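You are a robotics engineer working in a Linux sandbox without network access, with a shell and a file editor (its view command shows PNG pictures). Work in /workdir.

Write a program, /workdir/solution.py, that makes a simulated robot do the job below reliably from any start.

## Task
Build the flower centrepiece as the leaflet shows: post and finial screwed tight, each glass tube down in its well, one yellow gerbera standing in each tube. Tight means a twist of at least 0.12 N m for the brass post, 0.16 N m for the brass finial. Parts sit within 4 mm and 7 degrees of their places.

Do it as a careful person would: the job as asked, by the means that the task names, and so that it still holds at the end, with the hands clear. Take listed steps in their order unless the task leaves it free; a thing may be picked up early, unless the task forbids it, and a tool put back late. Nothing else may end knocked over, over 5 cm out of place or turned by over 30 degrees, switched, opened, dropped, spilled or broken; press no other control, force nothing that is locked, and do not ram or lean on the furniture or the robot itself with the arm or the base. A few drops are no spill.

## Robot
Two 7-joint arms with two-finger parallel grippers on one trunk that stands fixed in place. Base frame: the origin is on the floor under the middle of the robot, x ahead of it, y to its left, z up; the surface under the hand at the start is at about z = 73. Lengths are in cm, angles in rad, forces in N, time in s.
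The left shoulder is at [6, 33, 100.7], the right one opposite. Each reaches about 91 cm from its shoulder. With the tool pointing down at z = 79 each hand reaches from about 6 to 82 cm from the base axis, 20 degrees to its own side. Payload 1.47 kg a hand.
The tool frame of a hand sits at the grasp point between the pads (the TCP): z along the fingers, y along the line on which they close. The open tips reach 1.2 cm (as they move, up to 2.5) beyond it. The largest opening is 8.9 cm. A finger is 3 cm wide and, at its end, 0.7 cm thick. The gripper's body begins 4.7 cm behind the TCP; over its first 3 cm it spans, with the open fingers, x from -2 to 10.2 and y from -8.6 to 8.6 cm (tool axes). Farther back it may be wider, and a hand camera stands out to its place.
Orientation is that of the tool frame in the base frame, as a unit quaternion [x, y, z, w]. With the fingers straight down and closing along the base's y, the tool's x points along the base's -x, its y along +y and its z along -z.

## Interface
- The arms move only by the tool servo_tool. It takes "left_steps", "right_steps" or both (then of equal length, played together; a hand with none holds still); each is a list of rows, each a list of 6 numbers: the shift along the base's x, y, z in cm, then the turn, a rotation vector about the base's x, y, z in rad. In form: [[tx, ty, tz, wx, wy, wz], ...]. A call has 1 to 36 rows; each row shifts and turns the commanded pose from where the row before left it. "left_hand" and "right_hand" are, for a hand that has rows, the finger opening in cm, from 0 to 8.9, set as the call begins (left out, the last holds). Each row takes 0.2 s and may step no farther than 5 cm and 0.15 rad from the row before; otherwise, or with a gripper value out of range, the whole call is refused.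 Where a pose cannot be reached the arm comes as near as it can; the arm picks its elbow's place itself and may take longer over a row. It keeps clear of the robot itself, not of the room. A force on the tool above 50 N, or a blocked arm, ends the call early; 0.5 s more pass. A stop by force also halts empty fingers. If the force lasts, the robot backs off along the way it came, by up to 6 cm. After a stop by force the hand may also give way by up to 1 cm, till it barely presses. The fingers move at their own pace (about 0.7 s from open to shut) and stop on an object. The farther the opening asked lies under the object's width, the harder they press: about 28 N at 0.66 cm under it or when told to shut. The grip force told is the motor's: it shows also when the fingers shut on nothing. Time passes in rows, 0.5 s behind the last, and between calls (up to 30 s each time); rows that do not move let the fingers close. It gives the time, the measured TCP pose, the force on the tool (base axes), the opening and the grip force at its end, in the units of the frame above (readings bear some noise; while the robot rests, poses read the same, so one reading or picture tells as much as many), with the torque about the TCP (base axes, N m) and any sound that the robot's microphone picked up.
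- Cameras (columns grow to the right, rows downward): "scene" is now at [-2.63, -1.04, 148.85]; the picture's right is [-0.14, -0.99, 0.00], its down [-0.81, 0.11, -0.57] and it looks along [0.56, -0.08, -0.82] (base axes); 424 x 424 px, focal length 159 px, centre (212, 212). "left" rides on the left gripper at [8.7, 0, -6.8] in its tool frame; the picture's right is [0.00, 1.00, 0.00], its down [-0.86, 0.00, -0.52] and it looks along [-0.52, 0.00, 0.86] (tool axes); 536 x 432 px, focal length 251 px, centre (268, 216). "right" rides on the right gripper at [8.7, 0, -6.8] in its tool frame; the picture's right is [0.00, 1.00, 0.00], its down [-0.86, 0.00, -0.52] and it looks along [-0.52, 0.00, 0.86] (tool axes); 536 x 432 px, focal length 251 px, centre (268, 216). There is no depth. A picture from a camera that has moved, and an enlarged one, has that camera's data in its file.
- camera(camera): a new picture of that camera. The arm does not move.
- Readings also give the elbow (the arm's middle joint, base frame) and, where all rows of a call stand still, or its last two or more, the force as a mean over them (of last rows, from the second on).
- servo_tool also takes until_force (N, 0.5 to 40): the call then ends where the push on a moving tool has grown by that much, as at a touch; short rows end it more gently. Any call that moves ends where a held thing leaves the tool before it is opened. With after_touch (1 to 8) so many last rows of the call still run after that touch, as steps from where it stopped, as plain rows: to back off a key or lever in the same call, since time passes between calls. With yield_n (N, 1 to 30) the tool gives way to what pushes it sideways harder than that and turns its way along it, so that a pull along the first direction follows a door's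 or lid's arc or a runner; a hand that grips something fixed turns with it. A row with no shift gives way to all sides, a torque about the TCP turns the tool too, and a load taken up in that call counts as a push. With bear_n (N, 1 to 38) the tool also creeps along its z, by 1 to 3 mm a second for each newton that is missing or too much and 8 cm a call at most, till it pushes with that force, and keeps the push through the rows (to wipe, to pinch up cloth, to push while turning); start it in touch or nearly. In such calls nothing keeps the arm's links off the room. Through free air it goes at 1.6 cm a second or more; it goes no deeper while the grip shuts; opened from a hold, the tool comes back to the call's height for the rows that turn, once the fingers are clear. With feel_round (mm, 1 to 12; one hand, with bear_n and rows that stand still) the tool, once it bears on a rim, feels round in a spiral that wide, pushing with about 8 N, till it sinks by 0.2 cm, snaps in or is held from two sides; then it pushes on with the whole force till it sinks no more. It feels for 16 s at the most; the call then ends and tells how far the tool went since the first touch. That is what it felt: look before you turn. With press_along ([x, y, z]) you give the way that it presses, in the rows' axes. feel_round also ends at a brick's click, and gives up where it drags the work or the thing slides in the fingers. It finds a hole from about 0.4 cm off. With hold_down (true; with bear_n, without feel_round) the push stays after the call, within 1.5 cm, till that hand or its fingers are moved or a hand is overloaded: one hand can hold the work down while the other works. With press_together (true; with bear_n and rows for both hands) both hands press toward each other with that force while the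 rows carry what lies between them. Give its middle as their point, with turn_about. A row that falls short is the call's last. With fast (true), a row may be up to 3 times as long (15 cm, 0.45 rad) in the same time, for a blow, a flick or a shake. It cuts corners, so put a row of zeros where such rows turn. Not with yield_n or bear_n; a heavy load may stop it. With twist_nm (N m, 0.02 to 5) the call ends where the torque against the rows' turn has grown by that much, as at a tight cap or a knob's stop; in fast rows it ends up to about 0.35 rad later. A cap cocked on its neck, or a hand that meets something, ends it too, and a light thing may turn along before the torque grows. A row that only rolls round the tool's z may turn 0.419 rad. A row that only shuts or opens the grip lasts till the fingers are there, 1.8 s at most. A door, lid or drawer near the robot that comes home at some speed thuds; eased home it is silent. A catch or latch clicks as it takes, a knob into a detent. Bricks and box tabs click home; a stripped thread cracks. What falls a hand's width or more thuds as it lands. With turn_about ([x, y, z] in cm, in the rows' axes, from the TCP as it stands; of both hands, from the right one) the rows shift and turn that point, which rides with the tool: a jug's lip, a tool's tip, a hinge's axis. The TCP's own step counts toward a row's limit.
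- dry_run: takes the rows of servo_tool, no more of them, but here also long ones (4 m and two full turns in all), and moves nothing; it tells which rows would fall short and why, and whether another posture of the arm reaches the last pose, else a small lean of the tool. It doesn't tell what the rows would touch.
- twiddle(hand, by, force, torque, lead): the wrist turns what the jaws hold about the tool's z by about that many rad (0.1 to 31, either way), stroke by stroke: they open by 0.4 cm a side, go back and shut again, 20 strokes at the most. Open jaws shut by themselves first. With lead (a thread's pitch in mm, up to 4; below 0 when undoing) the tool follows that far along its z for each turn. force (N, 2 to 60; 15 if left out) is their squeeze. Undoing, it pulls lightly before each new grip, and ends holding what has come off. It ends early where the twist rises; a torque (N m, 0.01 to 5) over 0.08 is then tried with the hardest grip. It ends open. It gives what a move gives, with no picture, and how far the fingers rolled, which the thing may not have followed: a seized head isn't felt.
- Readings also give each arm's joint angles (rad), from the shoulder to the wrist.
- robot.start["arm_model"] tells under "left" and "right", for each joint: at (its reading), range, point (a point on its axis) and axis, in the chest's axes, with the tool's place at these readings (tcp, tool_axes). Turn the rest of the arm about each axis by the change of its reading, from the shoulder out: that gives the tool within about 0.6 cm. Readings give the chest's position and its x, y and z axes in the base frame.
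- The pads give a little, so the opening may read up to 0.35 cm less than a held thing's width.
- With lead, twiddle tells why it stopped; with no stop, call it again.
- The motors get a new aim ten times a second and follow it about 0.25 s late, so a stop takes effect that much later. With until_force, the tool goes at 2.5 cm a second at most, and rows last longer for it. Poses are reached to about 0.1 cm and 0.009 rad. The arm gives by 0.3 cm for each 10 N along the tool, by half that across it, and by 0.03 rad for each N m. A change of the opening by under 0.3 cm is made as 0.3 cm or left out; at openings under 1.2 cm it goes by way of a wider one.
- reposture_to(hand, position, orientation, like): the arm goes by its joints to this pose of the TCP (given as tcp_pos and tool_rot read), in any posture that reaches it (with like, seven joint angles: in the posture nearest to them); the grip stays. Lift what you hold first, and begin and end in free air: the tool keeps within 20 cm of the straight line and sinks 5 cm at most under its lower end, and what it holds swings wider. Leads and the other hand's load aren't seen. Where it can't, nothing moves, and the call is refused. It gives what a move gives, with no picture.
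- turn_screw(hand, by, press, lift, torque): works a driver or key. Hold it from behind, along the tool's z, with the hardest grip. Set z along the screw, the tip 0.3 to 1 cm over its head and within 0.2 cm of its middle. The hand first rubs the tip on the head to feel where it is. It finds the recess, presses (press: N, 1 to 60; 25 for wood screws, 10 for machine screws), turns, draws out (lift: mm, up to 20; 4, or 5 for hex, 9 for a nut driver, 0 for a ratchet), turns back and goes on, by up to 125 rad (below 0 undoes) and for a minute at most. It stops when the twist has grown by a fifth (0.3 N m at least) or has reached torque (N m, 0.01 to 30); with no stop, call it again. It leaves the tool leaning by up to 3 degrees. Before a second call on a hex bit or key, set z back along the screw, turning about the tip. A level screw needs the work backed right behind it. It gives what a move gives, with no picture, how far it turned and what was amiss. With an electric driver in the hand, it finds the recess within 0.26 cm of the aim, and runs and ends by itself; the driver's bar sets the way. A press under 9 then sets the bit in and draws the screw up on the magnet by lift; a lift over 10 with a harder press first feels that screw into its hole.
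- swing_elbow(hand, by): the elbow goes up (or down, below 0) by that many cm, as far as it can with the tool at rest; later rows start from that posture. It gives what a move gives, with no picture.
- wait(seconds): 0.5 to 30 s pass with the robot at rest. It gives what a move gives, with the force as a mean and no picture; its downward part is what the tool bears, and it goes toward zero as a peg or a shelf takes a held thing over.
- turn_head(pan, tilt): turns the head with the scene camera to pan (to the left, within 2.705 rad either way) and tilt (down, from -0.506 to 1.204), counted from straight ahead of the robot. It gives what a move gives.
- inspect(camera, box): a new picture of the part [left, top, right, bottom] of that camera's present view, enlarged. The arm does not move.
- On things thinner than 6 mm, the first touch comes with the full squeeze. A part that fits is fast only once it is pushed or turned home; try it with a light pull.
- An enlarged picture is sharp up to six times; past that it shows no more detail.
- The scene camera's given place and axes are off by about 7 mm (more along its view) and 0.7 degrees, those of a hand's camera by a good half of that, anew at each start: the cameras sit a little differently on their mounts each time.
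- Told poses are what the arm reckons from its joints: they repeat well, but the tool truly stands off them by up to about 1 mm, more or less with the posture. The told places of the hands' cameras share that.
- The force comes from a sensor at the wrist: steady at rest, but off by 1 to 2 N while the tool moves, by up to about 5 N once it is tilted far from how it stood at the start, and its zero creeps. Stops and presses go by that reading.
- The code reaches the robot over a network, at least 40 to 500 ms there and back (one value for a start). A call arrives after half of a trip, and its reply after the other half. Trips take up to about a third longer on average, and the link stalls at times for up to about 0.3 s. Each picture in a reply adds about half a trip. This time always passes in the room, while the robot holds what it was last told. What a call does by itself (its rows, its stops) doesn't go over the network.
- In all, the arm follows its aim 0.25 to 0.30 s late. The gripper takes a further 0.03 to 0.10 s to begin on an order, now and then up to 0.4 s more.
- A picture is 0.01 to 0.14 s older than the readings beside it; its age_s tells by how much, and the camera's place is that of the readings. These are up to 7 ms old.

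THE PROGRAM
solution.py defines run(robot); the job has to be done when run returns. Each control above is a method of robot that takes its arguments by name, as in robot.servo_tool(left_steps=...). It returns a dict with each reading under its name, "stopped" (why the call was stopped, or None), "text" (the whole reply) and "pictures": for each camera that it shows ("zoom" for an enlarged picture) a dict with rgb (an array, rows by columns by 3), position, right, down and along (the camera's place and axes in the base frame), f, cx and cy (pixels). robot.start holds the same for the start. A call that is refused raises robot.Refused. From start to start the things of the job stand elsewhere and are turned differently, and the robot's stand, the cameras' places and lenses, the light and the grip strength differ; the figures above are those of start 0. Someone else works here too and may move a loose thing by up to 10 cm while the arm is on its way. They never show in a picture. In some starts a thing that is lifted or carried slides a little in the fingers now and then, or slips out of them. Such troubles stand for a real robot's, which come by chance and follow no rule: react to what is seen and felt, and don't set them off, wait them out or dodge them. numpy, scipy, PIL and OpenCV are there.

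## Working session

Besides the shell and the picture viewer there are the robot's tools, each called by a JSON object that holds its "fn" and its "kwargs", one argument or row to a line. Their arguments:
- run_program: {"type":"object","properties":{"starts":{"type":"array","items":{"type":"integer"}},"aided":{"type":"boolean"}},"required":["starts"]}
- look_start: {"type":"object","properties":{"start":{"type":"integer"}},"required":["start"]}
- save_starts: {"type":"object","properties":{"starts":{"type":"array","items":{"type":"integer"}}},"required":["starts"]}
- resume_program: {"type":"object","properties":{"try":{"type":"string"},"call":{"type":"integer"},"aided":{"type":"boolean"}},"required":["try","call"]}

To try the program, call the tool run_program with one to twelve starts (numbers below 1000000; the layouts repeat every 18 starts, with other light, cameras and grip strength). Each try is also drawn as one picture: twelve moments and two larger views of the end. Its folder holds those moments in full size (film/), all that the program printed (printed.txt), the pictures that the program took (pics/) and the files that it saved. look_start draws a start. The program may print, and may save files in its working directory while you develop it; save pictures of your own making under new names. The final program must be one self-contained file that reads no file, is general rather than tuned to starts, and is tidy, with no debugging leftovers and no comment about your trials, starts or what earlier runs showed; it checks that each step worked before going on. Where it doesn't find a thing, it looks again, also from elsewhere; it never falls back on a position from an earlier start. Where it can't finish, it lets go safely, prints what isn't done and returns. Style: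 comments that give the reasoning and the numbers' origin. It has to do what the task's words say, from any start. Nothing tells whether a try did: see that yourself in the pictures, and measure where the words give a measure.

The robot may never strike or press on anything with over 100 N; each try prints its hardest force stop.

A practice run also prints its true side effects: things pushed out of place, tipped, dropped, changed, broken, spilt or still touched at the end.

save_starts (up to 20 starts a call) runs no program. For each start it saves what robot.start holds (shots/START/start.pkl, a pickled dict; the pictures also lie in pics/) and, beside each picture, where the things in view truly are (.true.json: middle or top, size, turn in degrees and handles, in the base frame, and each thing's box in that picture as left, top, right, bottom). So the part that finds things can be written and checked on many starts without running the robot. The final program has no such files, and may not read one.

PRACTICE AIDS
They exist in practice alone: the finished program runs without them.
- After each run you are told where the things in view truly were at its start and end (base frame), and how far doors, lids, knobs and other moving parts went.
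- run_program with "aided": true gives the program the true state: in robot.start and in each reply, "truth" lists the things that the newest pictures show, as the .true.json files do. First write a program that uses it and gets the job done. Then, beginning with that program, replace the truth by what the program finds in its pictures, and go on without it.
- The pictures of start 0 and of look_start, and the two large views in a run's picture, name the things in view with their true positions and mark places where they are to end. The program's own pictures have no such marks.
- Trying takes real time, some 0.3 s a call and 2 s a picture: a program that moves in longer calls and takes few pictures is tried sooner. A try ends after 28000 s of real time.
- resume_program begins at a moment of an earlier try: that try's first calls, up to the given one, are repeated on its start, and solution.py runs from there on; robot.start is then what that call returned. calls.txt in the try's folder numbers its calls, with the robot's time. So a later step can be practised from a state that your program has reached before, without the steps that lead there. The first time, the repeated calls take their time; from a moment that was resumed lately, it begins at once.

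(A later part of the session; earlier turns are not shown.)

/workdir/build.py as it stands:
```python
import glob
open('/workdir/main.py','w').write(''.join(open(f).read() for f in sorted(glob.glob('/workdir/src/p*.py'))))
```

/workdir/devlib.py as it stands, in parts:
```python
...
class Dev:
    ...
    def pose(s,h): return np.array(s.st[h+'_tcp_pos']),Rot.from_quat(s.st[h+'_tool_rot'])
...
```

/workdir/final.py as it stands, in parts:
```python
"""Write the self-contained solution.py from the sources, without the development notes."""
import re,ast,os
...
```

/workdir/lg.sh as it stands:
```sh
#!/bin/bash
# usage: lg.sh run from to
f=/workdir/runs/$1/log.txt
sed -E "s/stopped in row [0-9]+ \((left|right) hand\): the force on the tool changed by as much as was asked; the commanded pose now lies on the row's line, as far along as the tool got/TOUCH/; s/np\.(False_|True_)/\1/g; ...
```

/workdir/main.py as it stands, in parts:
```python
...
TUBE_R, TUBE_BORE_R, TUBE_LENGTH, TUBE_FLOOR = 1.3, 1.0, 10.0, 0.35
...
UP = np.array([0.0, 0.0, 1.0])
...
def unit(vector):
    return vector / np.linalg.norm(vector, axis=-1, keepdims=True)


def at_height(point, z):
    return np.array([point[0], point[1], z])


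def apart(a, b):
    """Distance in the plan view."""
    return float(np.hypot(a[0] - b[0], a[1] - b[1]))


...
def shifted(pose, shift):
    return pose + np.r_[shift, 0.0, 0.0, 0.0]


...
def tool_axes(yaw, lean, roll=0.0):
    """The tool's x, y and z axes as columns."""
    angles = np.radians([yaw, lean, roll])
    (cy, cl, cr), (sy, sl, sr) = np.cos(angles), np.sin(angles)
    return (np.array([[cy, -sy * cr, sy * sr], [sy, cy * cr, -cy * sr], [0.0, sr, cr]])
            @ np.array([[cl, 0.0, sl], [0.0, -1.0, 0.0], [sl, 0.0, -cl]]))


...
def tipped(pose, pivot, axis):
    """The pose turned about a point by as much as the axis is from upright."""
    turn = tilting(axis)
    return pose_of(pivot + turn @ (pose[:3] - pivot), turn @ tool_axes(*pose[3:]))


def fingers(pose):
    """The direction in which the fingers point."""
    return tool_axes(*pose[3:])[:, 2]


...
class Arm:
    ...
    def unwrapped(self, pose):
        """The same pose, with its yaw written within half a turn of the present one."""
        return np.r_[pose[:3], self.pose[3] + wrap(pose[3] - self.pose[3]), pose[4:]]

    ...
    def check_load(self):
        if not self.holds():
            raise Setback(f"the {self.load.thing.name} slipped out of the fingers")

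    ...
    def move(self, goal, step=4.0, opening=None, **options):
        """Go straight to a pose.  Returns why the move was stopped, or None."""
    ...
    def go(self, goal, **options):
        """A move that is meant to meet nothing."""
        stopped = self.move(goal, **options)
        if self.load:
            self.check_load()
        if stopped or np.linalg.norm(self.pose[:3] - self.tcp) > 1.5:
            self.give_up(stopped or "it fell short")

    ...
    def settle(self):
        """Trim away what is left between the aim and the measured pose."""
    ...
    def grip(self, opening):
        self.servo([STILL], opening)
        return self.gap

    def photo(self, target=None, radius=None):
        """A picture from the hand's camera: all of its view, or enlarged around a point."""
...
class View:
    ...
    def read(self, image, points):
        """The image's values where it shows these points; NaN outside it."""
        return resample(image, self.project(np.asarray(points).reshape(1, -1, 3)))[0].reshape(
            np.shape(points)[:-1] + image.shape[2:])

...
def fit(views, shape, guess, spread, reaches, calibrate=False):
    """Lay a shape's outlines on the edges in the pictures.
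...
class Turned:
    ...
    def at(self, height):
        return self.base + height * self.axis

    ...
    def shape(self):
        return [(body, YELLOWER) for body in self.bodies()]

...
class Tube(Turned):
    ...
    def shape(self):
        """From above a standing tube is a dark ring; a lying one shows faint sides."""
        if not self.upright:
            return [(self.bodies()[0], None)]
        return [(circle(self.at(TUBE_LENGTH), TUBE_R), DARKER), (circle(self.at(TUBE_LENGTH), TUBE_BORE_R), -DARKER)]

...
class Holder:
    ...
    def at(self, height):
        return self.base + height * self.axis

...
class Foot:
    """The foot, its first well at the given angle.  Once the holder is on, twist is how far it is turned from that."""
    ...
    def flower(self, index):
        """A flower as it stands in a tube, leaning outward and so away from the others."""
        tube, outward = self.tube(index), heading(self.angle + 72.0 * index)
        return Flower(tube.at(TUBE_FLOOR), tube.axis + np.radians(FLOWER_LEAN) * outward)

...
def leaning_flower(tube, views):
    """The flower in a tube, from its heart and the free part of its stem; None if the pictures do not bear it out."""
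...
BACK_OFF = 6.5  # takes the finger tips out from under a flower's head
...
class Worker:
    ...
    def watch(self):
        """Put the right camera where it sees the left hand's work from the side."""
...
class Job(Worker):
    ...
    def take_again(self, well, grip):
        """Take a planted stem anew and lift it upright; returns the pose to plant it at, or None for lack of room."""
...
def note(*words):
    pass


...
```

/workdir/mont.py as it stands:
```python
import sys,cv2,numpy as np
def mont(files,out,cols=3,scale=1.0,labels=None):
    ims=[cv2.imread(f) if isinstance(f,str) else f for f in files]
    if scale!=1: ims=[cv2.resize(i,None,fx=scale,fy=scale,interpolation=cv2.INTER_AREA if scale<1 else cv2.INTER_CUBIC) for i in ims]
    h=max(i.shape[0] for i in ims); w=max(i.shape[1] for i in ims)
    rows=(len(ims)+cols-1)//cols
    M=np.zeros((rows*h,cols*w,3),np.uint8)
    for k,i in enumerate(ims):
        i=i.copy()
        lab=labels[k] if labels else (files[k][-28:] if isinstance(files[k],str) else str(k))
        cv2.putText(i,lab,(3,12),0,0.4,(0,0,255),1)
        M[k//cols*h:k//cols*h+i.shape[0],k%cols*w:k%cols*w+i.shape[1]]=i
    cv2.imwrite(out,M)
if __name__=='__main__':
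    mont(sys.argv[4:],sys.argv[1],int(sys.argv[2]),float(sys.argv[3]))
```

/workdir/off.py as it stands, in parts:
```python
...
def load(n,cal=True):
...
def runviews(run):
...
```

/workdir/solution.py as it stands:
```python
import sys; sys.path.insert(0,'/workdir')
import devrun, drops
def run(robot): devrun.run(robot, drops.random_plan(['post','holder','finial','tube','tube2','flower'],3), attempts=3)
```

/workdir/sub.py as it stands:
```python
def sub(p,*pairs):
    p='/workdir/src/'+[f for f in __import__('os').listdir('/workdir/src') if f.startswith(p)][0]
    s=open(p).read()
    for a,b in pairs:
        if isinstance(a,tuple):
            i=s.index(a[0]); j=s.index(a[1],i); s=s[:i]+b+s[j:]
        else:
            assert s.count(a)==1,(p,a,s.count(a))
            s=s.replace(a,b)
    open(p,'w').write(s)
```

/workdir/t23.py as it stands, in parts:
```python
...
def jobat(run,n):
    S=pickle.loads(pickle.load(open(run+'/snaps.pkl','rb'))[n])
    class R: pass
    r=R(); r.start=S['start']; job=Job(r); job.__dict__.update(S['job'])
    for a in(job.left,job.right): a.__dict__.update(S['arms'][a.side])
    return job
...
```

```bash
cd /workdir; W=170 ./lg.sh 067_start113 800 850 | tail -22; python3 - <<'E'
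from t23 import *
get,D=runviews('067_start113')
ims=[cv2.resize(get(v).rgb[:,:,::-1],(400,400)) for v in (150,172,187,188,189,190,191,192)]
cv2.imwrite('view/a.png',np.vstack([np.hstack(ims[i:i+4]) for i in (0,4)]))
E
```

```text
#806 v144 head [0. 0.2 0. ] 
#806 v144 head [0.12 0. 0.16] 
#806 v144 head [0. 0.01 0.26] 
#806 v144 head [0. 0. 0.02] 
#806 v144 head [0. 0.23 0.01] 
#806 v144 survey [('flower', ([60.5, 23.2, 75.8]), False), ('flower', ([49.5, 23.2, 75.8]), False), ('flower', ([66.1, 17. , 75.9]), False), ('flower', ([55. , 20.5, 75.8
#806 v144 STEP flower 1 
#809 v145 foot [54.76 -6.63 73. ] 46.6 1.8304880289792493 [0.79 0.12 0.35 0.23 0.65 0.42 0.48 0.75 0.73 0.77 0.73] TRUE [54.7, -6.8, 74.5] yaw -96.0 tilt 0 z [73.0, 76.1]
#812 v146 see flower [54.93 28.73 75.84] [ 0.01 -1. 0. ] [0.96 0.85] TRUE [55.0, 20.7, 75.8] yaw -79.0 tilt 90 z [73.0, 78.7]
#815 v146 lay open left [(([46., 3., 75.]), -147), (([45., 36., 75.]), -141), (([45., 36., 75.]), -176), (([57., 6., 75.]), 152), (([52., 7., 75.]), 40), (([45., 36., 75.
#818 v147 see flower [54.94 28.7 75.83] [ 0.01 -1. 0. ] [0.94 0.85] TRUE [55.0, 20.7, 75.8] yaw -79.0 tilt 90 z [73.0, 78.7]
#820 v147 lay open right [(([42., -3., 75.]), 65), (([46., 3., 75.]), -147), (([42., -3., 75.]), 100), (([42., -8., 75.]), 96), (([57., 6., 75.]), 152), (([50., 5., 75.])
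#823 v148 see flower [55.04 28.87 75.83] [ 0.01 -1. 0. ] [0.92 0.83] TRUE [55.0, 20.7, 75.8] yaw -79.0 tilt 90 z [73.0, 78.7]
#828 v149 see flower [43.96 25.09 75.83] [ 0.01 -1. 0. ] [0.94 0.83] TRUE [44.1, 17.1, 75.9] yaw -74.0 tilt 90 z [73.0, 78.7]
#828 v149 grip flower [ 11.9 1.6 0. -17.75 0. 2.6 0. ] 
#832 v150 see flower [43.93 25.13 75.78] [ 0.01 -1. 0. ] [0.88 0.81] TRUE [44.1, 17.1, 75.9] yaw -74.0 tilt 90 z [73.0, 78.7]
#837 v150 gripped 0.61 [0.01 0.01 0.02] [0.4 0.2 0.4] 
#844 v151 stem [0. 0. 0.] [[0. 0.]] est [60.17 -9.24 94.94] TRUE [60.2, -9.1, 94.8] yaw -60.0 tilt 0 z [86.6, 103.0]
#844 v151 PRINT Setback: the stem is not to be seen under the left hand. 
#848 v151 set down [-0.01 0.11 0.03] [0.7 0.2 1.1] 
```

View /workdir/view/a.png

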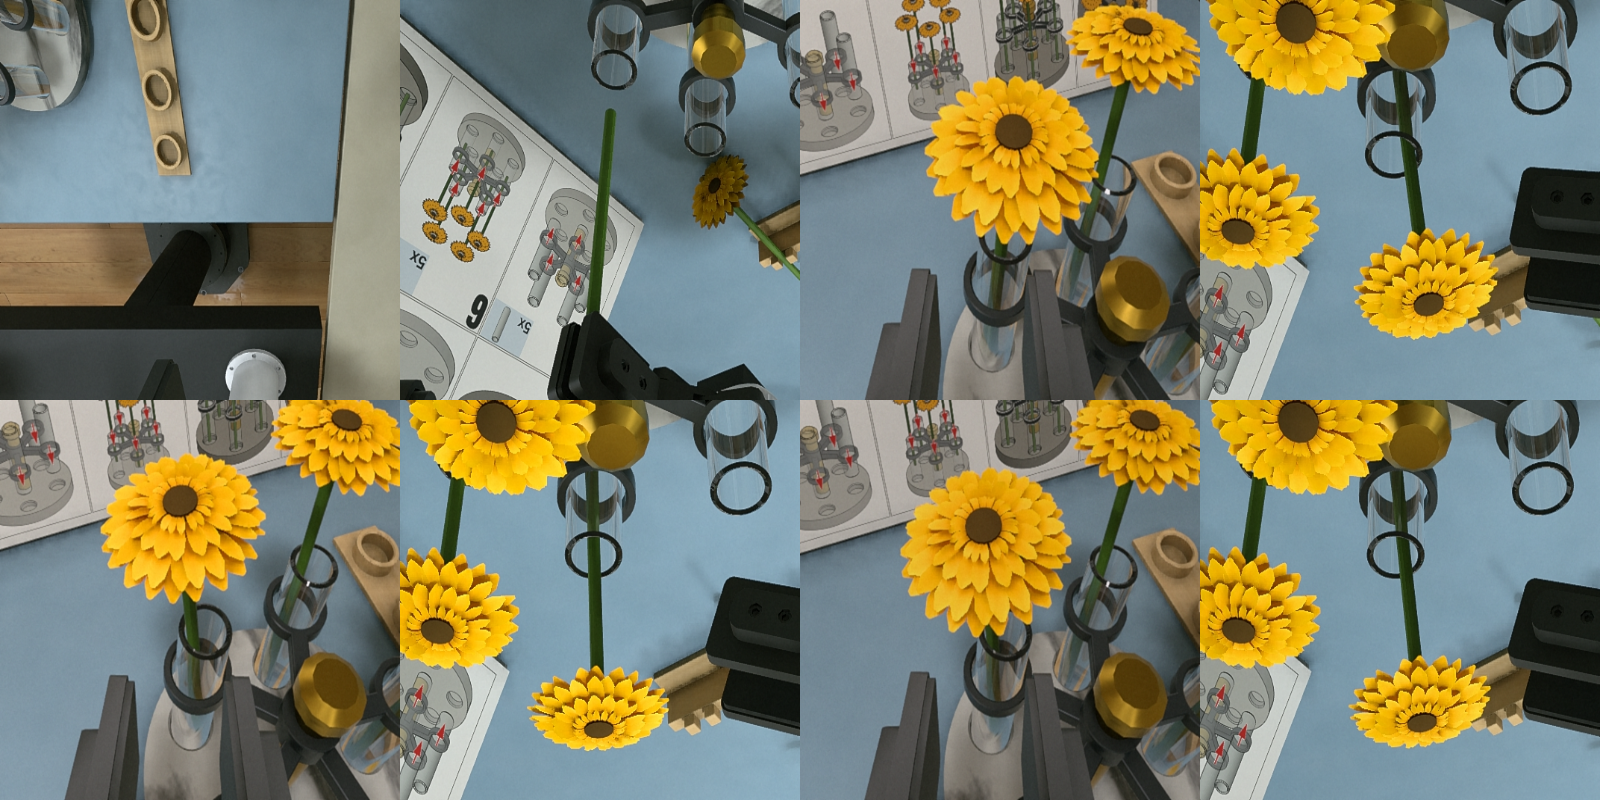

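```bash
cd /workdir; python3 - <<'E'
import glob,re,numpy as np,collections
R=[]
for f in sorted(glob.glob('runs/05[1-9]*/log.txt')+glob.glob('runs/06*/log.txt')):
    if 'start80' in f or 'start87' in f: continue
    k=0; pose=None; touch=False
    for l in open(f):
        if 'STEP' in l: k=0
        m=re.search(r' plant \[(.*?)\] \[(.*?)\] \[(.*?)\]',l)
        if m: pose=np.array(m[2].split(),float); dz=float(m[1].split()[2]); fz=float(m[3].split()[2]); t=touch
        m=re.search(r' lean ([\d.]+) ',l)
        if m and pose is not None:
            R.append((k,float(m[1]),dz,fz,t,pose[3])); k+=1
        touch='servo_tool' in l and 'stopped' in l
R=np.array(R,float)
for k,name in ((R[:,0]==0,'first'),(R[:,0]>0,'again')):
    for lo,hi in ((-1,0.06),(0.06,0.15),(0.15,0.25),(0.25,0.35),(0.35,3)):
        s=R[k&(R[:,2]>=lo)&(R[:,2]<hi)]
        if len(s): print(name,lo,hi,len(s),'touch',s[:,4].mean().round(2),'fz',s[:,3].mean().round(1),'>6',(s[:,1]>6).sum(),'>7',(s[:,1]>7).sum(),'mean',s[:,1].mean().round(1))
E
cat plantx.py | head -60; cat src/p1*.py | sed -n 60,226p
```

```text
first -1 0.06 31 touch 0.0 fz 1.3 >6 4 >7 3 mean 4.6
first 0.06 0.15 83 touch 0.0 fz 1.0 >6 7 >7 5 mean 4.5
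first 0.15 0.25 50 touch 0.0 fz 1.6 >6 4 >7 2 mean 4.5
first 0.25 0.35 11 touch 0.0 fz 2.2 >6 1 >7 1 mean 4.5
first 0.35 3 4 touch 0.0 fz 1.0 >6 1 >7 1 mean 5.7
again -1 0.06 15 touch 0.0 fz 0.5 >6 7 >7 4 mean 5.6
again 0.06 0.15 5 touch 0.0 fz 0.1 >6 3 >7 1 mean 6.5
again 0.15 0.25 1 touch 0.0 fz -0.5 >6 0 >7 0 mean 4.4
"""Dev experiment: plant one flower again and again with different releases."""
import numpy as np, main
from main import *
def hook_for(variants,n):
    def hook(job,spy,note):
        def truth(foot,well):
            T=job.robot.camera(camera='scene')['truth']
            tu=min((t for t in T if 'glass' in t['name']),key=lambda t:apart(t['centre'],foot.tube(well).middle))
            g=min((t for t in T if 'gerbera' in t['name']),key=lambda t:apart(t['centre'],tu['centre']))
            d=np.array(g['centre'][:2])-tu['centre'][:2]; o=heading(foot.angle+72*well)
            return 't%d r%+.1f s%+.1f z%.1f'%(g['tilt'],d@o[:2],np.cross(o,[*d,0])[2],g['centre'][2])
        def build():
            arm,scene=job.left,job.scene
            job.watch(); job.see_foot(job.right)
            job.fetch(arm,Flower,lambda load: job.flower_places(load,[0]) if load.grip.turn==0 and abs(load.grip.lean+18)<3 else [])
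            for k in range(n):
                well=(k//len(variants))%5; name,V=variants[k%len(variants)]
                foot=scene.foot; out=heading(foot.angle+72*well)
                try: job.travel(arm,job.flower_places(arm.load,[well]),legs=2)
                except NoWay: note('noway',well); continue
                arm.settle(); job.see_stem()
                pose=arm.nearest(job.flower_places(arm.load,[well]))
                y=tool_axes(*pose[3:])[:,1]; side=y*np.sign(y@out)
                d=unit(side+V.get('out',0)*out) if V.get('cage') else out
                pose=shifted(pose,V.get('bias',0)*d)
                above=TUBE_TOP+1.5-arm.load.at(pose).base[2]
                arm.go(shifted(pose,(arm.pose[2]-pose[2])*UP)); arm.go(shifted(pose,above*UP),step=2.0); arm.settle()
                st=arm.move(shifted(pose,V.get('dz',0)*UP),step=0.5,until_force=4.0)
                dz=arm.tcp[2]-pose[2]; F=arm.force.copy()
                t0=truth(foot,well)
                base=foot.flower(well).base; up=arm.pose.copy()
                arm.move(arm.unwrapped(tipped(arm.pose,base,unit(UP+np.radians(V['lean'])*d))),step=0.2,until_force=3.0)
                load=arm.load
                if V.get('cage'):
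                    arm.load=None; arm.grip(V['cage']); arm.move(shifted(arm.pose,V['go']*side),step=0.1); arm.grip(2.6)
                else: job.let_go(arm)
                arm.go(shifted(arm.pose,-3*fingers(arm.pose)),step=1.0,opening=3.8)
                note('RES',name,'well',well,'ow %4.0f'%wrap(bearing(out)-bearing(fingers(pose))),'dz %.2f'%dz,'before',t0,'AFTER',truth(foot,well))
                arm.go(shifted(up,-3*fingers(up))); arm.go(up,step=1.0); arm.grip(0.0)
                arm.load=Load(foot.flower(well),arm.measured(),load.grip); arm.load.base,arm.load.axis=load.base,load.axis
                arm.check_load()
        job.build=build
    return hook
            want, before = tool_axes(*pose[3:]), joints
            for _ in range(4):
                tcp, tool, points, axes = self.forward(joints)
                spin = want @ tool.T
                error = np.r_[(pose[:3] - tcp) / 100, (spin - spin.T)[[2, 0, 1], [1, 2, 0]] / 2]
                if np.abs(error).max() < 2e-3:
                    break
                jacobian = np.r_[np.cross(axes, tcp - points).T / 100, axes.T]
                joints = joints + jacobian.T @ np.linalg.solve(jacobian @ jacobian.T + 1e-4 * np.eye(6), error)
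            else:
                return
            if (self.room(joints) < least).any() or np.abs(joints - before).max() > 0.6:
                return
            yield joints


class Arm:
    """One arm with its gripper and camera."""

    def __init__(self, robot, side):
        self.robot, self.side = robot, side
        self.chain = Chain(robot.start, side)
        self.shoulder = self.chain.points[0]
        self.home = pose_at((40.0, np.copysign(39.6, self.shoulder[1]), TABLE + 35.0), 0.0)  # over its end of the table
        self.load = None
        self.update(robot.start)
        self.rebase()
        self.goal, self.shunned = self.pose, []
        self.mount = np.zeros(6)  # the camera's true shift and turn on its mount
        self.white = np.ones(3, np.float32)  # its colour cast
        # The told camera place carries a small offset of its own against the told TCP.
        picture = robot.start["pictures"][side]
        self.offset = picture["position"] - (self.tcp + self.axes @ CAMERA_AT)
        self.picture_size = np.array(picture["rgb"].shape[1::-1])
        self.focal = picture["f"]

    def update(self, reply):
        self.tcp = np.array(reply[self.side + "_tcp_pos"])
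        self.axes = Rotation.from_quat(reply[self.side + "_tool_rot"]).as_matrix()
        self.joints = np.array(reply[self.side + "_joint angles"])
        self.force = np.array(reply[self.side + "_force"])
        self.torque = np.array(reply[self.side + "_torque"])
        self.gap = reply[self.side + "_finger_gap"]
        return reply

    def measured(self):
        return pose_of(self.tcp, self.axes)

    def rebase(self):
        """Take the measured pose as the commanded one, as the robot does after a stop."""
        self.pose, self.aim_axes = self.measured(), self.axes

    def unwrapped(self, pose):
        """The same pose, with its yaw written within half a turn of the present one."""
        return np.r_[pose[:3], self.pose[3] + wrap(pose[3] - self.pose[3]), pose[4:]]

    def nearest(self, goals):
        """The pose of that (cost, pose, label) goal to which the hand has the least to turn."""
        if not goals:
            raise Setback(f"the {self.side} hand has no room at its goal")
        return min((self.unwrapped(pose) for _, pose, _ in goals), key=lambda pose: abs(pose[3] - self.pose[3]))

    def places_above(self, pose):
        """Goals at the height of the hand's home: right above a pose, or part of the way home and less leant."""
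        above = shifted(pose, max(self.home[2] - pose[2], 0.0) * UP)
        change = self.home - above
        change[3] = wrap(change[3])
        return [(5.0 * share + 1.0 - lean, (above + share * change) * [1, 1, 1, 1, lean, lean], None)
                for share in (0.0, 0.15, 0.3, 0.6, 1.0) for lean in (1.0, 0.4)]

    def surface(self):
        """Points on the hand, the forearm and the column under the shoulder, for the other arm to keep clear of."""
        ball = np.r_[np.eye(3), -np.eye(3), unit(np.array(list(itertools.product((-1.0, 1.0), repeat=3))))]
        links = self.chain.links(self.joints)[:, None] + (LINK_R + 1.5) * ball
        hand = hand_corners(self.pose, self.gap)[:, None] + 1.5 * ball[:6]
        column = self.shoulder + np.arange(-24.0, 9.0, 4.0)[:, None, None] * UP + 12.0 * heading(np.arange(0, 360, 20))
        return np.concatenate([points.reshape(-1, 3) for points in (links, hand, column)])

    def holds(self):
        return self.gap > max(2 * self.load.thing.radius - 0.5, self.load.thing.radius)

    def check_load(self):
        if not self.holds():
            raise Setback(f"the {self.load.thing.name} slipped out of the fingers")

    def rows_through(self, poses):
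        """The servo's rows that lead from the commanded pose through these."""
        stops = [(self.pose, self.aim_axes)] + [(pose, tool_axes(*pose[3:])) for pose in poses]
        return [[*(end - start)[:3].tolist(), *Rotation.from_matrix(after @ before.T).as_rotvec().tolist()]
                for (start, before), (end, after) in zip(stops, stops[1:])]

    def servo(self, rows, opening=None, **options):
        options[self.side + "_steps"] = rows
        if opening is not None:
            options[self.side + "_hand"] = float(opening)
        return self.update(self.robot.servo_tool(**options))

    def move(self, goal, step=4.0, opening=None, **options):
        """Go straight to a pose.  Returns why the move was stopped, or None."""
        path = between(self.pose, goal, step)
        for first in range(0, len(path), MAX_ROWS):
            poses = path[first:first + MAX_ROWS]
            stopped = self.servo(self.rows_through(poses), opening, **options)["stopped"]
            if stopped:
                self.rebase()
                return stopped
            self.pose, self.aim_axes = poses[-1], tool_axes(*poses[-1][3:])
        return None

    def go(self, goal, **options):
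        """A move that is meant to meet nothing."""
        stopped = self.move(goal, **options)
        if self.load:
            self.check_load()
        if stopped or np.linalg.norm(self.pose[:3] - self.tcp) > 1.5:
            self.give_up(stopped or "it fell short")

    def give_up(self, reason):
        """Note that the hand's goal could not be reached, so that the next attempt prefers another."""
        self.rebase()
        self.shunned.append(self.goal)
        raise Setback(f"the {self.side} hand did not get to its goal ({reason})")

    def reposture(self, pose, joints):
        """Go by the joints to a pose, in the posture nearest to these."""
        orientation = Rotation.from_matrix(tool_axes(*pose[3:])).as_quat()
        self.update(self.robot.reposture_to(hand=self.side, position=pose[:3].tolist(), like=joints,
                                            orientation=orientation.tolist()))
        self.rebase()

    def rise(self, by):
        self.go(shifted(self.pose, by * UP), step=2.0)

    def rest(self, seconds=0.5):
        self.update(self.robot.wait(seconds=seconds))

    def settle(self):
        """Trim away what is left between the aim and the measured pose."""
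        for _ in range(3):
            shift = self.pose[:3] - self.tcp
            turn = Rotation.from_matrix(self.aim_axes @ self.axes.T).as_rotvec()
            if np.linalg.norm(shift) > 1.5 or np.linalg.norm(turn) > 0.1:
                self.give_up("it fell short")
            if np.linalg.norm(shift[:2]) < 0.05 and np.linalg.norm(turn) < 0.006:
                return
            self.servo([[*shift.tolist(), *turn.tolist()], STILL, STILL])

    def grip(self, opening):
        self.servo([STILL], opening)
        return self.gap

    def photo(self, target=None, radius=None):
        """A picture from the hand's camera: all of its view, or enlarged around a point."""
        self.rest()
        if target is None:
            return View(self.robot.camera(camera=self.side)["pictures"][self.side], self)
        x, y, depth = CAMERA_AXES @ (self.axes.T @ (target - self.tcp) - CAMERA_AT) - self.mount[:3]
        size = self.picture_size
        half = size / 2 * np.clip(2 * self.focal * radius / max(depth, 1.0) / size[1], 1 / 6, 1.0)
        middle = np.clip(size / 2 + self.focal * np.array([x, y]) / max(depth, 1.0), half, size - half)
        box = [int(value) for value in np.r_[middle - half, middle + half]]
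        return View(self.robot.inspect(camera=self.side, box=box)["pictures"]["zoom"], self)


def viewpoint(target, distance, yaw, lean=CAMERA_TILT):
    """The pose at which the hand's camera has the target in the middle of its picture."""
    return pose_at(target - tool_axes(yaw, lean) @ (CAMERA_AT + distance * CAMERA_AXES[2]), yaw, lean)
```

```bash
cd /workdir; python3 - <<'E'
import glob,re,collections
for d in sorted(set(f[5:8] for f in glob.glob('runs/*/log.txt') if ' RES ' in open(f).read())):
    A=collections.defaultdict(list); V=''
    for f in glob.glob('runs/%s*/log.txt'%d):
        for l in open(f):
            m=re.search(r'RES (\S+) .*AFTER t(\d+)',l)
            if m: A[m[1]].append(int(m[2]))
        V=open(f.replace('log.txt','solution.py')).read()
    print(d,V[V.find('def run'):][:700] if 'V=' not in V else V[V.find('V='):][:700])
    for k,v in A.items(): print('   ',k,len(v),''.join(map(str,sorted(v))))
E
head -50 leanx.py
```

```text
030 V=[('A',dict(lean=3.2)),('B',dict(lean=2.6,bias=0.15)),('C',dict(lean=1.8,cage=1.25,go=0.5,bias=0.1))]
def run(robot): devrun.run(robot,hook=plantx.hook_for(V,30),resume=('028_start3',494))

    A 10 3344445568
    B 10 3333344668
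    C 10 3333344455
031 V=[('C',dict(lean=1.8,cage=1.25,go=0.5,bias=0.1)),('D',dict(lean=2.6,cage=1.25,go=0.4,bias=0.0)),('E',dict(lean=2.6,cage=1.25,go=0.4,bias=0.05,out=0.7))]
def run(robot): devrun.run(robot,hook=plantx.hook_for(V,45),resume=('026_start32',514))

    C 15 233444444444667
    D 15 334444444555688
    E 15 333333444444555
import main, numpy as np
from main import *
def hook(job,spy,note):
    ld=job.letting_down; pl=job.plant; state={'bad':False,'seen':set()}; rng=np.random.default_rng(2)
    def letting_down(pose,well):
        if not state['bad']: return ld(pose,well)
        d=heading(state['way']); floor=job.scene.foot.tube(well).at(TUBE_FLOOR)
        p=shifted(tipped(pose,floor,unit(UP+np.radians(5.0)*d)),-0.45*d)
        return p,p
    def plant(well,pose):
        state['bad']=well not in state['seen']; state['seen'].add(well); state['way']=rng.uniform(0,360)
        try: pl(well,pose)
        finally: state['bad']=False
    job.letting_down=letting_down; job.plant=plant
```

```bash
cd /workdir; cat > planty.py <<'E'
"""Dev experiment: re-plant each flower several times with different releases, logging the truth at each sub-step."""
import numpy as np, main
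from main import *
def hook_for(variants,n):
    def hook(job,spy,note):
        st=dict(k=0)
        def truth(well):
            foot=job.scene.foot; T=spy.truth
            try:
                tu=min((t for t in T if 'glass' in t['name']),key=lambda t:apart(t['centre'],foot.tube(well).middle))
                g=min((t for t in T if 'gerbera' in t['name']),key=lambda t:apart(t['centre'],tu['centre']))
            except ValueError: return '?'
            d=np.array(g['centre'][:2])-tu['centre'][:2]; s=st['side']
            return 't%d(%+.1f,%+.1f)'%(g['tilt'],d@s[:2],np.cross(s,[*d,0])[2])
        def plant(well,pose):
            arm=job.left; name,V=variants[st['k']%len(variants)]; st['k']+=1
            tube,side=job.scene.foot.tube(well),tool_axes(*pose[3:])[:,1]
            outward=unit(at_height(tube.base-job.scene.foot.base,0.0)); side=st['side']=side*np.copysign(1.0,side@outward)
            arm.settle(); stop=arm.move(shifted(pose,V.get('dz',0)*UP),step=0.5,until_force=V.get('f',4.0)); arm.check_load()
            dz=arm.tcp[2]-pose[2]; L=[truth(well)]
            if V.get('up'): arm.move(shifted(arm.pose,V['up']*UP))
            d=unit(side+V.get('out',0.7)*outward)
            leant=shifted(tipped(arm.pose,tube.at(TUBE_FLOOR),unit(tube.axis+np.radians(V.get('lean',2.6))*d)),V.get('bias',0)*d)
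            s2=arm.move(arm.unwrapped(leant),step=0.2,until_force=3.0); L.append(truth(well))
            opening,arm.load=arm.load.grip.opening,None
            arm.grip(V.get('cage',1.25)); L.append('g%.2f'%arm.gap+truth(well))
            if V.get('go',0.4): arm.move(shifted(arm.pose,V.get('go',0.4)*side),step=0.1)
            L.append(truth(well))
            arm.grip(opening); L.append(truth(well))
            job.scene.flowers[well]=job.scene.foot.flower(well)
            arm.go(shifted(arm.pose,-BACK_OFF*fingers(arm.pose)),step=1.0)
            note('RES',name,'w%d'%well,'l%.0f'%pose[4],'dz%.2f'%dz,'S' if stop else '-','S' if s2 else '-',*L,'AFTER',truth(well))
        def straighten(well,grip):
            tube=job.scene.foot.tube(well)
            for k in range(n):
                views=[arm.photo(tube.at(TUBE_LENGTH+2.0),7.0) for arm in (job.left,job.right)]
                job.scene.flowers[well]=leaning_flower(tube,views) or job.scene.foot.flower(well)
                pose=job.take_again(well,grip) if k<n-1 else None
                if pose is None: return
                job.plant(well,pose)
        job.plant=plant; job.straighten=straighten
    return hook
E
python3 - <<'E'
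import sys; sys.path.insert(0,'/workdir')
from sub import sub
sub('p7',("""            if kind is Flower:
                self.watch()
            order =""","""            order ="""),
("""                thing = self.scene.loose[index]
                if (thing.upright""","""                thing = self.scene.loose[index]
                if kind is Flower:
                    self.watch()
                if (thing.upright"""))
E
python3 build.py; cat > solution.py <<'E'
import sys; sys.path.insert(0,'/workdir')
import devrun, planty
V=[('E',{}),('N',dict(cage=0.95,go=0.55)),('F',dict(lean=4.2,go=0))]
def run(robot): devrun.run(robot,hook=planty.hook_for(V,13),resume=('067_start113',999))
E
```

```text
(no output)
```

{"fn": "resume_program", "kwargs": {
  "try": "067_start113",
  "call": 999,
  "aided": true
}}

```text
start 113: the program ran to its end; ended at 2756 s after 685 calls; force stops 0; side effects: none; picture: runs/068_start113/film.png
truly, at the start (base frame, cm): marble foot middle [54.7, -6.8, 74.5], turned -95.0 degrees; five-ring tube holder middle [63.0, -36.9, 73.8], turned 80.0 degrees; glass flower tube middle [35.4, -39.4, 78.0], turned -115.0 degrees; glass flower tube middle [69.1, -12.6, 78.0], turned 140.0 degrees; glass flower tube middle [49.5, -30.8, 78.0], turned 22.0 degrees; glass flower tube middle [71.6, -19.1, 78.0], turned -109.0 degrees; glass flower tube middle [69.6, 1.9, 78.0], turned 82.0 degrees; yellow silk gerbera middle [44.1, 17.1, 75.9], turned -74.0 degrees; yellow silk gerbera middle [49.5, 23.1, 75.9], turned 106.0 degrees; yellow silk gerbera middle [55.1, 17.2, 75.9], turned -74.0 degrees; yellow silk gerbera middle [60.5, 23.2, 75.9], turned 106.0 degrees; yellow silk gerbera middle [66.1, 17.2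, 75.9], turned -74.0 degrees; brass post middle [41.2, -32.4, 74.1], turned -38.0 degrees; brass finial middle [43.4, -41.7, 74.4], turned 56.0 degrees; wooden tube stand middle [54.0, -22.8, 73.8], turned -90.0 degrees; wooden flower rest middle [55.0, 20.1, 74.6], turned -90.0 degrees
truly, at the end (base frame, cm): marble foot middle [54.7, -6.8, 74.5], turned -96.0 degrees; five-ring tube holder middle [55.1, -6.3, 81.1], turned 48.0 degrees; glass flower tube middle [60.1, -9.2, 79.0], turned -112.0 degrees; glass flower tube middle [58.7, -2.3, 79.0], turned 138.0 degrees; glass flower tube middle [54.0, -12.7, 79.0], turned 18.0 degrees; glass flower tube middle [48.8, -7.9, 79.0], turned -107.0 degrees; glass flower tube middle [51.7, -1.5, 79.0], turned 68.0 degrees; yellow silk gerbera middle [54.0, -13.2, 82.5], turned -61.0 degrees; yellow silk gerbera middle [48.4, -8.3, 82.5], turned -56.0 degrees; yellow silk gerbera middle [60.7, -9.1, 82.6], turned -107.0 degrees; yellow silk gerbera middle [51.6, -0.9, 82.6], turned -39.0 degrees; yellow silk gerbera middle [58.7, -1.9, 82.5], turned -19.0 degrees; brass finial middle [54.7, -6.8, 83.3], turned 24.0 degrees; crank knob middle [42.5, 42.0, 74.7], turned -90.0 degrees; spinner crank middle [42.5, 51.9, 74.4], turned -90.0 degrees; brake button middle [41.5, 61.0, 74.2], turned -90.0 degrees
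Not done: a flower upright (it leans by 8 degrees).
calls 1682 pictures 94 time 2755 cpu 27
```

```bash
cd /workdir; grep -E "RES" runs/068_start113/log.txt | sed -E 's/^#[0-9]+ t[0-9]+ v[0-9]+ RES //'
```

```text
E w0 l72 dz0.20 S - t0(+0.2,-0.2) t3(+0.5,-0.0) g1.19t3(+0.6,+0.1) t4(+0.7,+0.1) t5(+0.1,+0.5) AFTER t8(+0.3,+0.2) 
N w0 l70 dz0.02 - - t0(+0.2,-0.2) t3(+0.7,+0.1) g0.99t3(+0.6,+0.1) t11(+0.6,+0.0) t8(+0.4,-0.1) AFTER t8(+0.4,-0.1) 
F w0 l70 dz0.05 - - t1(+0.2,-0.3) t4(+0.7,-0.2) g1.19t3(+0.6,-0.2) t3(+0.6,-0.2) t0(+0.2,-0.2) AFTER t8(+0.4,-0.1) 
E w0 l69 dz0.02 - - t0(+0.2,-0.2) t3(+0.7,-0.1) g1.19t4(+0.4,+0.3) t4(+0.5,+0.3) t5(+0.3,+0.4) AFTER t8(+0.4,+0.1) 
N w0 l68 dz-0.06 - - t0(+0.2,-0.2) t3(+0.7,-0.1) g0.99t3(+0.6,-0.1) t5(+0.7,+0.1) t4(+0.6,-0.1) AFTER t4(+0.6,-0.1) 
F w0 l69 dz-0.00 - - t0(+0.2,-0.2) t5(+0.8,-0.1) g1.19t4(+0.7,-0.2) t4(+0.7,-0.2) t6(+0.3,+0.4) AFTER t8(+0.4,-0.2) 
E w0 l71 dz0.02 - - t0(+0.1,-0.4) t3(+0.6,-0.2) g1.19t3(+0.6,-0.2) t4(+0.7,-0.2) t7(+0.1,+0.5) AFTER t8(+0.4,-0.1) 
N w0 l70 dz0.01 - - t1(+0.1,-0.3) t3(+0.6,-0.2) g0.99t4(+0.4,+0.3) t9(+0.6,+0.2) t8(+0.2,+0.4) AFTER t8(+0.2,+0.4) 
F w0 l65 dz0.05 - S t1(+0.1,-0.3) t5(+0.7,-0.1) g1.19t4(+0.5,-0.0) t4(+0.5,-0.0) t6(+0.4,+0.4) AFTER t8(+0.4,-0.1) 
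E w0 l66 dz-0.02 - - t1(+0.2,-0.2) t3(+0.7,-0.2) g1.19t4(+0.6,-0.1) t4(+0.7,-0.2) t6(+0.4,+0.4) AFTER t8(+0.4,-0.1) 
N w0 l68 dz-0.01 - - t1(+0.2,-0.2) t3(+0.7,-0.2) g0.99t3(+0.6,-0.1) t7(+0.8,-0.0) t6(+0.5,-0.0) AFTER t6(+0.5,-0.0) 
F w0 l68 dz0.02 - - t0(+0.1,-0.3) t4(+0.7,-0.1) g1.19t3(+0.6,-0.2) t3(+0.6,-0.2) t5(+0.2,+0.5) AFTER t8(+0.4,+0.0) 
E w0 l68 dz0.03 - - t0(+0.2,-0.2) t3(+0.6,-0.2) g1.19t7(+0.5,-0.0) t8(+0.6,+0.0) t8(+0.3,+0.3) AFTER t8(+0.5,+0.2) 
N w2 l72 dz0.13 S - t0(-0.2,-0.1) t3(+0.3,-0.1) g0.99t5(+0.4,+0.0) t8(+0.5,+0.2) t8(+0.5,+0.2) AFTER t8(+0.5,+0.2) 
F w2 l70 dz-0.03 - - t0(-0.2,-0.0) t5(+0.4,-0.1) g1.19t8(+0.4,-0.1) t8(+0.4,-0.1) t8(+0.4,-0.1) AFTER t8(+0.4,-0.1) 
E w2 l70 dz0.02 - - t1(-0.2,-0.0) t4(+0.3,-0.0) g1.19t5(+0.5,-0.0) t6(+0.5,+0.2) t6(+0.5,+0.2) AFTER t6(+0.5,+0.2) 
N w2 l66 dz-0.09 - - t0(-0.3,-0.1) t4(+0.2,-0.1) g0.99t5(+0.4,-0.1) t6(+0.6,+0.0) t6(+0.5,-0.0) AFTER t6(+0.5,-0.0) 
F w2 l67 dz-0.06 - - t0(-0.2,-0.2) t5(+0.5,-0.2) g1.19t5(+0.6,-0.1) t5(+0.6,-0.1) t5(+0.6,-0.1) AFTER t5(+0.6,-0.1) 
E w2 l68 dz-0.04 - - t1(-0.2,-0.0) t4(+0.3,-0.1) g1.19t6(+0.4,+0.1) t6(+0.5,+0.1) t6(+0.5,+0.1) AFTER t6(+0.5,+0.1) 
N w2 l70 dz-0.08 - - t1(-0.2,-0.2) t3(+0.3,-0.2) g0.99t4(+0.3,-0.1) t6(+0.6,-0.1) t6(+0.6,-0.1) AFTER t6(+0.6,-0.1) 
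F w2 l71 dz0.02 - - t0(-0.2,-0.1) t5(+0.6,-0.2) g1.19t5(+0.6,-0.1) t5(+0.6,-0.1) t5(+0.6,-0.1) AFTER t5(+0.6,-0.1) 
E w2 l71 dz0.06 - - t0(-0.2,-0.0) t3(+0.3,-0.0) g1.19t5(+0.5,-0.0) t5(+0.6,+0.0) t5(+0.6,+0.0) AFTER t5(+0.6,+0.0) 
N w2 l72 dz0.01 - - t1(-0.2,-0.0) t3(+0.3,-0.0) g0.99t5(+0.4,+0.1) t6(+0.5,+0.1) t6(+0.5,+0.1) AFTER t6(+0.5,+0.1) 
F w2 l74 dz0.10 - S t0(-0.2,-0.0) t4(+0.1,-0.2) g1.19t5(+0.3,-0.1) t5(+0.3,-0.1) t8(+0.5,-0.2) AFTER t8(+0.5,-0.2) 
E w2 l74 dz0.02 - - t0(-0.2,-0.2) t3(+0.3,-0.1) g1.19t5(+0.4,-0.1) t6(+0.5,-0.0) t6(+0.5,-0.0) AFTER t6(+0.5,-0.0) 
N w2 l75 dz0.03 - - t0(-0.3,-0.1) t3(+0.2,-0.1) g0.99t4(+0.3,-0.1) t6(+0.6,-0.1) t6(+0.6,-0.1) AFTER t6(+0.6,-0.1) 
F w1 l90 dz0.34 - - t0(+0.1,-0.2) t4(+0.6,+0.1) g1.19t4(+0.6,+0.3) t4(+0.6,+0.3) t4(+0.6,+0.3) AFTER t4(+0.6,+0.3) 
E w1 l89 dz0.23 - - t0(+0.1,-0.2) t2(+0.4,+0.0) g1.19t5(+0.6,+0.2) t5(+0.6,+0.3) t5(+0.6,+0.3) AFTER t5(+0.6,+0.3) 
N w1 l87 dz0.11 - - t1(+0.1,-0.2) t3(+0.5,+0.0) g0.99t6(+0.3,+0.4) t9(+0.5,+0.2) t8(+0.3,+0.3) AFTER t8(+0.3,+0.3) 
F w1 l82 dz0.19 - S t1(+0.1,-0.1) t4(+0.6,+0.3) g1.19t4(+0.4,+0.4) t4(+0.4,+0.4) t5(+0.3,+0.5) AFTER t5(+0.3,+0.5) 
E w1 l79 dz-0.02 - - t0(+0.2,-0.0) t2(+0.5,+0.2) g1.19t3(+0.6,+0.3) t3(+0.6,+0.3) t3(+0.6,+0.3) AFTER t3(+0.6,+0.3) 
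N w1 l79 dz-0.01 - - t1(+0.1,-0.1) t3(+0.4,+0.1) g0.99t5(+0.4,+0.3) t5(+0.6,+0.3) t6(+0.1,+0.5) AFTER t8(-0.0,+0.5) 
F w1 l72 dz-0.04 - - t0(+0.0,-0.1) t4(+0.6,+0.2) g1.19t4(+0.6,+0.2) t4(+0.6,+0.2) t4(+0.6,+0.2) AFTER t4(+0.6,+0.2) 
E w1 l72 dz-0.00 - - t0(+0.1,-0.3) t2(+0.5,-0.2) g1.19t6(+0.2,+0.5) t6(+0.5,+0.4) t6(+0.1,+0.5) AFTER t7(+0.1,+0.5) 
N w1 l67 dz-0.01 - - t0(+0.1,-0.2) t2(+0.4,+0.0) g0.99t5(+0.4,+0.3) t5(+0.7,+0.3) t8(+0.2,+0.5) AFTER t8(+0.5,+0.1) 
F w1 l65 dz-0.03 - - t0(+0.1,-0.1) t4(+0.7,+0.2) g1.19t4(+0.6,+0.3) t4(+0.6,+0.3) t4(+0.6,+0.3) AFTER t4(+0.6,+0.3) 
E w1 l64 dz0.05 - - t0(+0.1,-0.2) t2(+0.4,+0.0) g1.19t5(+0.3,+0.4) t5(+0.4,+0.4) t5(+0.1,+0.5) AFTER t8(+0.4,+0.0) 
N w1 l66 dz-0.02 - - t0(+0.1,-0.1) t2(+0.4,+0.0) g0.99t5(+0.6,+0.3) t5(+0.7,+0.3) t7(+0.1,+0.5) AFTER t8(+0.5,+0.2) 
F w1 l65 dz-0.02 - - t0(+0.1,-0.2) t4(+0.6,+0.2) g1.19t5(+0.6,+0.3) t5(+0.6,+0.3) t5(+0.6,+0.3) AFTER t5(+0.6,+0.3) 
```

```bash
cd /workdir; cat off.py; cat > t36.py <<'E'
from t23 import *
import sys
run='068_start113'
get,D=runviews(run)
log=open('runs/'+run+'/log.txt').read().split('\n')
foot=None
job=jobat('runs/067_start113',999)
for l in log:
    m=re.search(r' foot \[(.*?)\] (\S+) (\S+)',l)
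    if m: foot=Foot(np.array(m[1].split(),float),float(m[2]),float(m[3])); print(l[:150])
    m=re.search(r' RES \S+ w(\d)',l)
    if m: well=int(m[1]); res=l.split()[9]
    m=re.search(r' v(\d+) lean ',l)
    if m:
        tube=foot.tube(well); out=[]
        for v in (int(m[1])-2,int(m[1])-1):
            view=get(v)
            shift, shares = fit([view], lambda trial: Tube(tube.base + [*trial, 0.0], tube.axis).shape(),[0.0, 0.0], [0.2, 0.2], (0.4, 0.2, 0.12))
            out.append((shift.round(2),shares.mean().round(2)))
        print(well,tube.at(10).round(2),*out,res)
E
python3 t36.py | awk 'NR<6 || (NR>14&&NR<20) || (NR>28&&NR<34)'
```

```text
import pickle,glob,sys,time,os
os.system('python3 /workdir/build.py')
from main import *
from mont import mont
np.set_printoptions(precision=3,suppress=True,linewidth=220)
class FA:
    def __init__(s,side): s.side=side; s.mount=np.zeros(6); s.white=np.ones(3,np.float32)
def mkview(d,A):
    v=View.__new__(View); v.__dict__.update(d); v.arm=A[d['side']]; return v
def load(n,cal=True):
    f=sorted(glob.glob(f'/workdir/runs/*_start{n}/survey.pkl'))[-1]; D=pickle.load(open(f,'rb'))
    A={s:FA(s) for s in('left','right')}
    if cal and os.path.exists(f'/workdir/cal/{n}.pkl'):
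        for s,(m,w) in pickle.load(open(f'/workdir/cal/{n}.pkl','rb')).items(): A[s].mount=m; A[s].white=w
    V=[mkview(d,A) for d in D['views']]
    T={}
    for t in D['truth']:
        k=[k for k in('foot','holder','glass','gerbera','post','finial','stand','rest') if k in t['name']]
        if k and not any(np.linalg.norm(np.array(t['centre'])-u['centre'])<.5 for u in T.get(k[0],[])): T.setdefault(k[0],[]).append(t)
    return V,T,A
def starts(): return sorted({int(f.split('_start')[1].split('/')[0]) for f in glob.glob('/workdir/runs/*/survey.pkl')})
def top(img):
    img=np.nan_to_num(np.asarray(img,float))[::-1,::-1]
    if img.ndim==2: img=np.repeat(img[...,None],3,2)
    return np.clip(img,0,255).astype('u1')[:,:,::-1].copy()
def overlay(v,bodies,s=1):
    im=cv2.resize(v.rgb[:,:,::-1].copy(),None,fx=s,fy=s,interpolation=cv2.INTER_CUBIC)
    sm=v.rgb.astype('f')
    for b,c in bodies:
        t=Trace(v,sm,b,c,.2)
        for u,w in t.outline(b):
            u,w=int(round((u+.5)*s-.5)),int(round((w+.5)*s-.5))
            if 0<=u<im.shape[1] and 0<=w<im.shape[0]: im[w,u]=(0,0,255)
    return im
def runviews(run):
    d=sorted(glob.glob(f'/workdir/runs/{run}' if run[-1]=='/' else f'/workdir/runs/{run}*/'))[-1]; D=pickle.load(open(d+'views.pkl','rb'))
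    A={s:FA(s) for s in('left','right')}
    for s,(m,w) in D['cal'].items(): A[s].mount=m; A[s].white=w
    V=[]
    files=[f for f in sorted(glob.glob(d+'pics/*.png'),key=lambda f:int(os.path.basename(f).split('_')[0])) if not os.path.basename(f).startswith('000')]
    if files[-1].endswith('scene.png'): files=files[:-2]
    for m,f in zip(D['views'],files[-len(D['views']):]):
        v=mkview(m,A); v.file=f; V.append(v)
    def get(i):
        v=V[i]
        if not hasattr(v,'rgb'): v.rgb=cv2.imread(v.file)[:,:,::-1].copy()
        return v
    return get,D
def surveys(run):
    """The view index ranges of the surveys of a run: 18 unzoomed pictures in a row."""
    get,D=runviews(run); f=[v['focal'] for v in D['views']]; f0=min(f[:9]); out=[]; i=0
    while i<len(f):
        j=i
        while j<len(f) and f[j]<1.12*f0 and abs(D['views'][j]['pose'][4]-31.1)<0.5 and abs(D['views'][j]['pose'][3]%360)<1 and D['views'][j]['pose'][2]>99 and (j-i)<18: j+=1
        if j-i>=14: out.append((i,j)); i=j
        else: i+=1
    return get,D,out
#1001 t1792 v1 foot [54.79 -6.61 73.  ] 46.8 1.631328939082579 [0.75 0.38 0.35 0.17 0.65 0.27 0.4  0.71 0.73 0.77 0.19] TRUE [54.7, -6.8, 74.5] yaw -9
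0 [58.71 -2.07 84.  ] (array([ 0.06, -0.33]), np.float64(0.68)) (array([ 0.16, -0.13]), np.float64(0.91)) -
0 [58.71 -2.07 84.  ] (array([ 0.03, -0.33]), np.float64(0.82)) (array([ 0.14, -0.12]), np.float64(0.94)) -
0 [58.71 -2.07 84.  ] (array([-0.  , -0.34]), np.float64(0.77)) (array([ 0.14, -0.12]), np.float64(0.95)) -
0 [58.71 -2.07 84.  ] (array([ 0.03, -0.33]), np.float64(0.75)) (array([ 0.14, -0.13]), np.float64(0.92)) -
#1227 t2110 v32 foot [54.78 -6.61 73.  ] 46.8 1.6494505032254476 [0.75 0.27 0.33 0.19 0.62 0.46 0.5  0.75 0.75 0.73 0.29] TRUE [54.7, -6.8, 74.5] yaw 
2 [48.94 -7.99 84.  ] (array([-0.1 , -0.01]), np.float64(0.77)) (array([-0.02,  0.14]), np.float64(0.62)) -
2 [48.94 -7.99 84.  ] (array([-0.09, -0.  ]), np.float64(0.77)) (array([-0.02,  0.15]), np.float64(0.61)) -
2 [48.94 -7.99 84.  ] (array([-0.1, -0. ]), np.float64(0.82)) (array([-0.02,  0.14]), np.float64(0.65)) -
2 [48.94 -7.99 84.  ] (array([-0.1,  0. ]), np.float64(0.81)) (array([-0.02,  0.16]), np.float64(0.62)) -
#1455 t2429 v63 foot [54.77 -6.65 73.  ] 47.7 0.9005166049093576 [0.75 0.33 0.27 0.42 0.62 0.4  0.44 0.38 0.79 0.83 0.31] TRUE [54.7, -6.8, 74.5] yaw 
1 [51.68 -1.51 84.  ] (array([ 0.1 , -0.04]), np.float64(0.63)) (array([0.24, 0.11]), np.float64(0.45)) -
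1 [51.68 -1.51 84.  ] (array([ 0.13, -0.05]), np.float64(0.56)) (array([0.22, 0.12]), np.float64(0.48)) -
1 [51.68 -1.51 84.  ] (array([ 0.05, -0.03]), np.float64(0.54)) (array([0.19, 0.08]), np.float64(0.43)) -
1 [51.68 -1.51 84.  ] (array([ 0.05, -0.06]), np.float64(0.85)) (array([0.17, 0.15]), np.float64(0.49)) S
```

```bash
cd /workdir; python3 - <<'E'
s=open('planty.py').read()
s=s.replace("""                job.scene.flowers[well]=leaning_flower(tube,views)""","""                shift,shares=fit(views[:1],lambda trial: Tube(tube.base+[*trial,0.0],tube.axis).shape(),[0.0,0.0],[0.2,0.2],(0.4,0.2,0.12))
                if shares.mean()>0.4: job.scene.foot.base=job.scene.foot.base+[*shift,0.0]; tube=job.scene.foot.tube(well)
                note('shift',shift.round(2),shares.round(2))
                job.scene.flowers[well]=leaning_flower(tube,views)""")
s=s.replace("""            arm.settle(); stop=arm.move(shifted(pose,V.get('dz',0)*UP)""","""            d=unit(side+V.get('out',0.7)*outward)
            if V.get('pre'): arm.go(shifted(arm.pose,V['pre']*d)); pose=shifted(pose,V['pre']*d)
            arm.settle(); stop=arm.move(shifted(pose,V.get('dz',0)*UP)""")
open('planty.py','w').write(s)
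E
cat > solution.py <<'E'
import sys; sys.path.insert(0,'/workdir')
import devrun, planty
V=[('E',{}),('G',dict(pre=-0.12,lean=3.2,dz=-0.2)),('H',dict(pre=-0.12,lean=4.3,go=0.15,dz=-0.2))]
def run(robot): devrun.run(robot,hook=planty.hook_for(V,13),resume=('067_start113',999))
E
```

```text
(no output)
```

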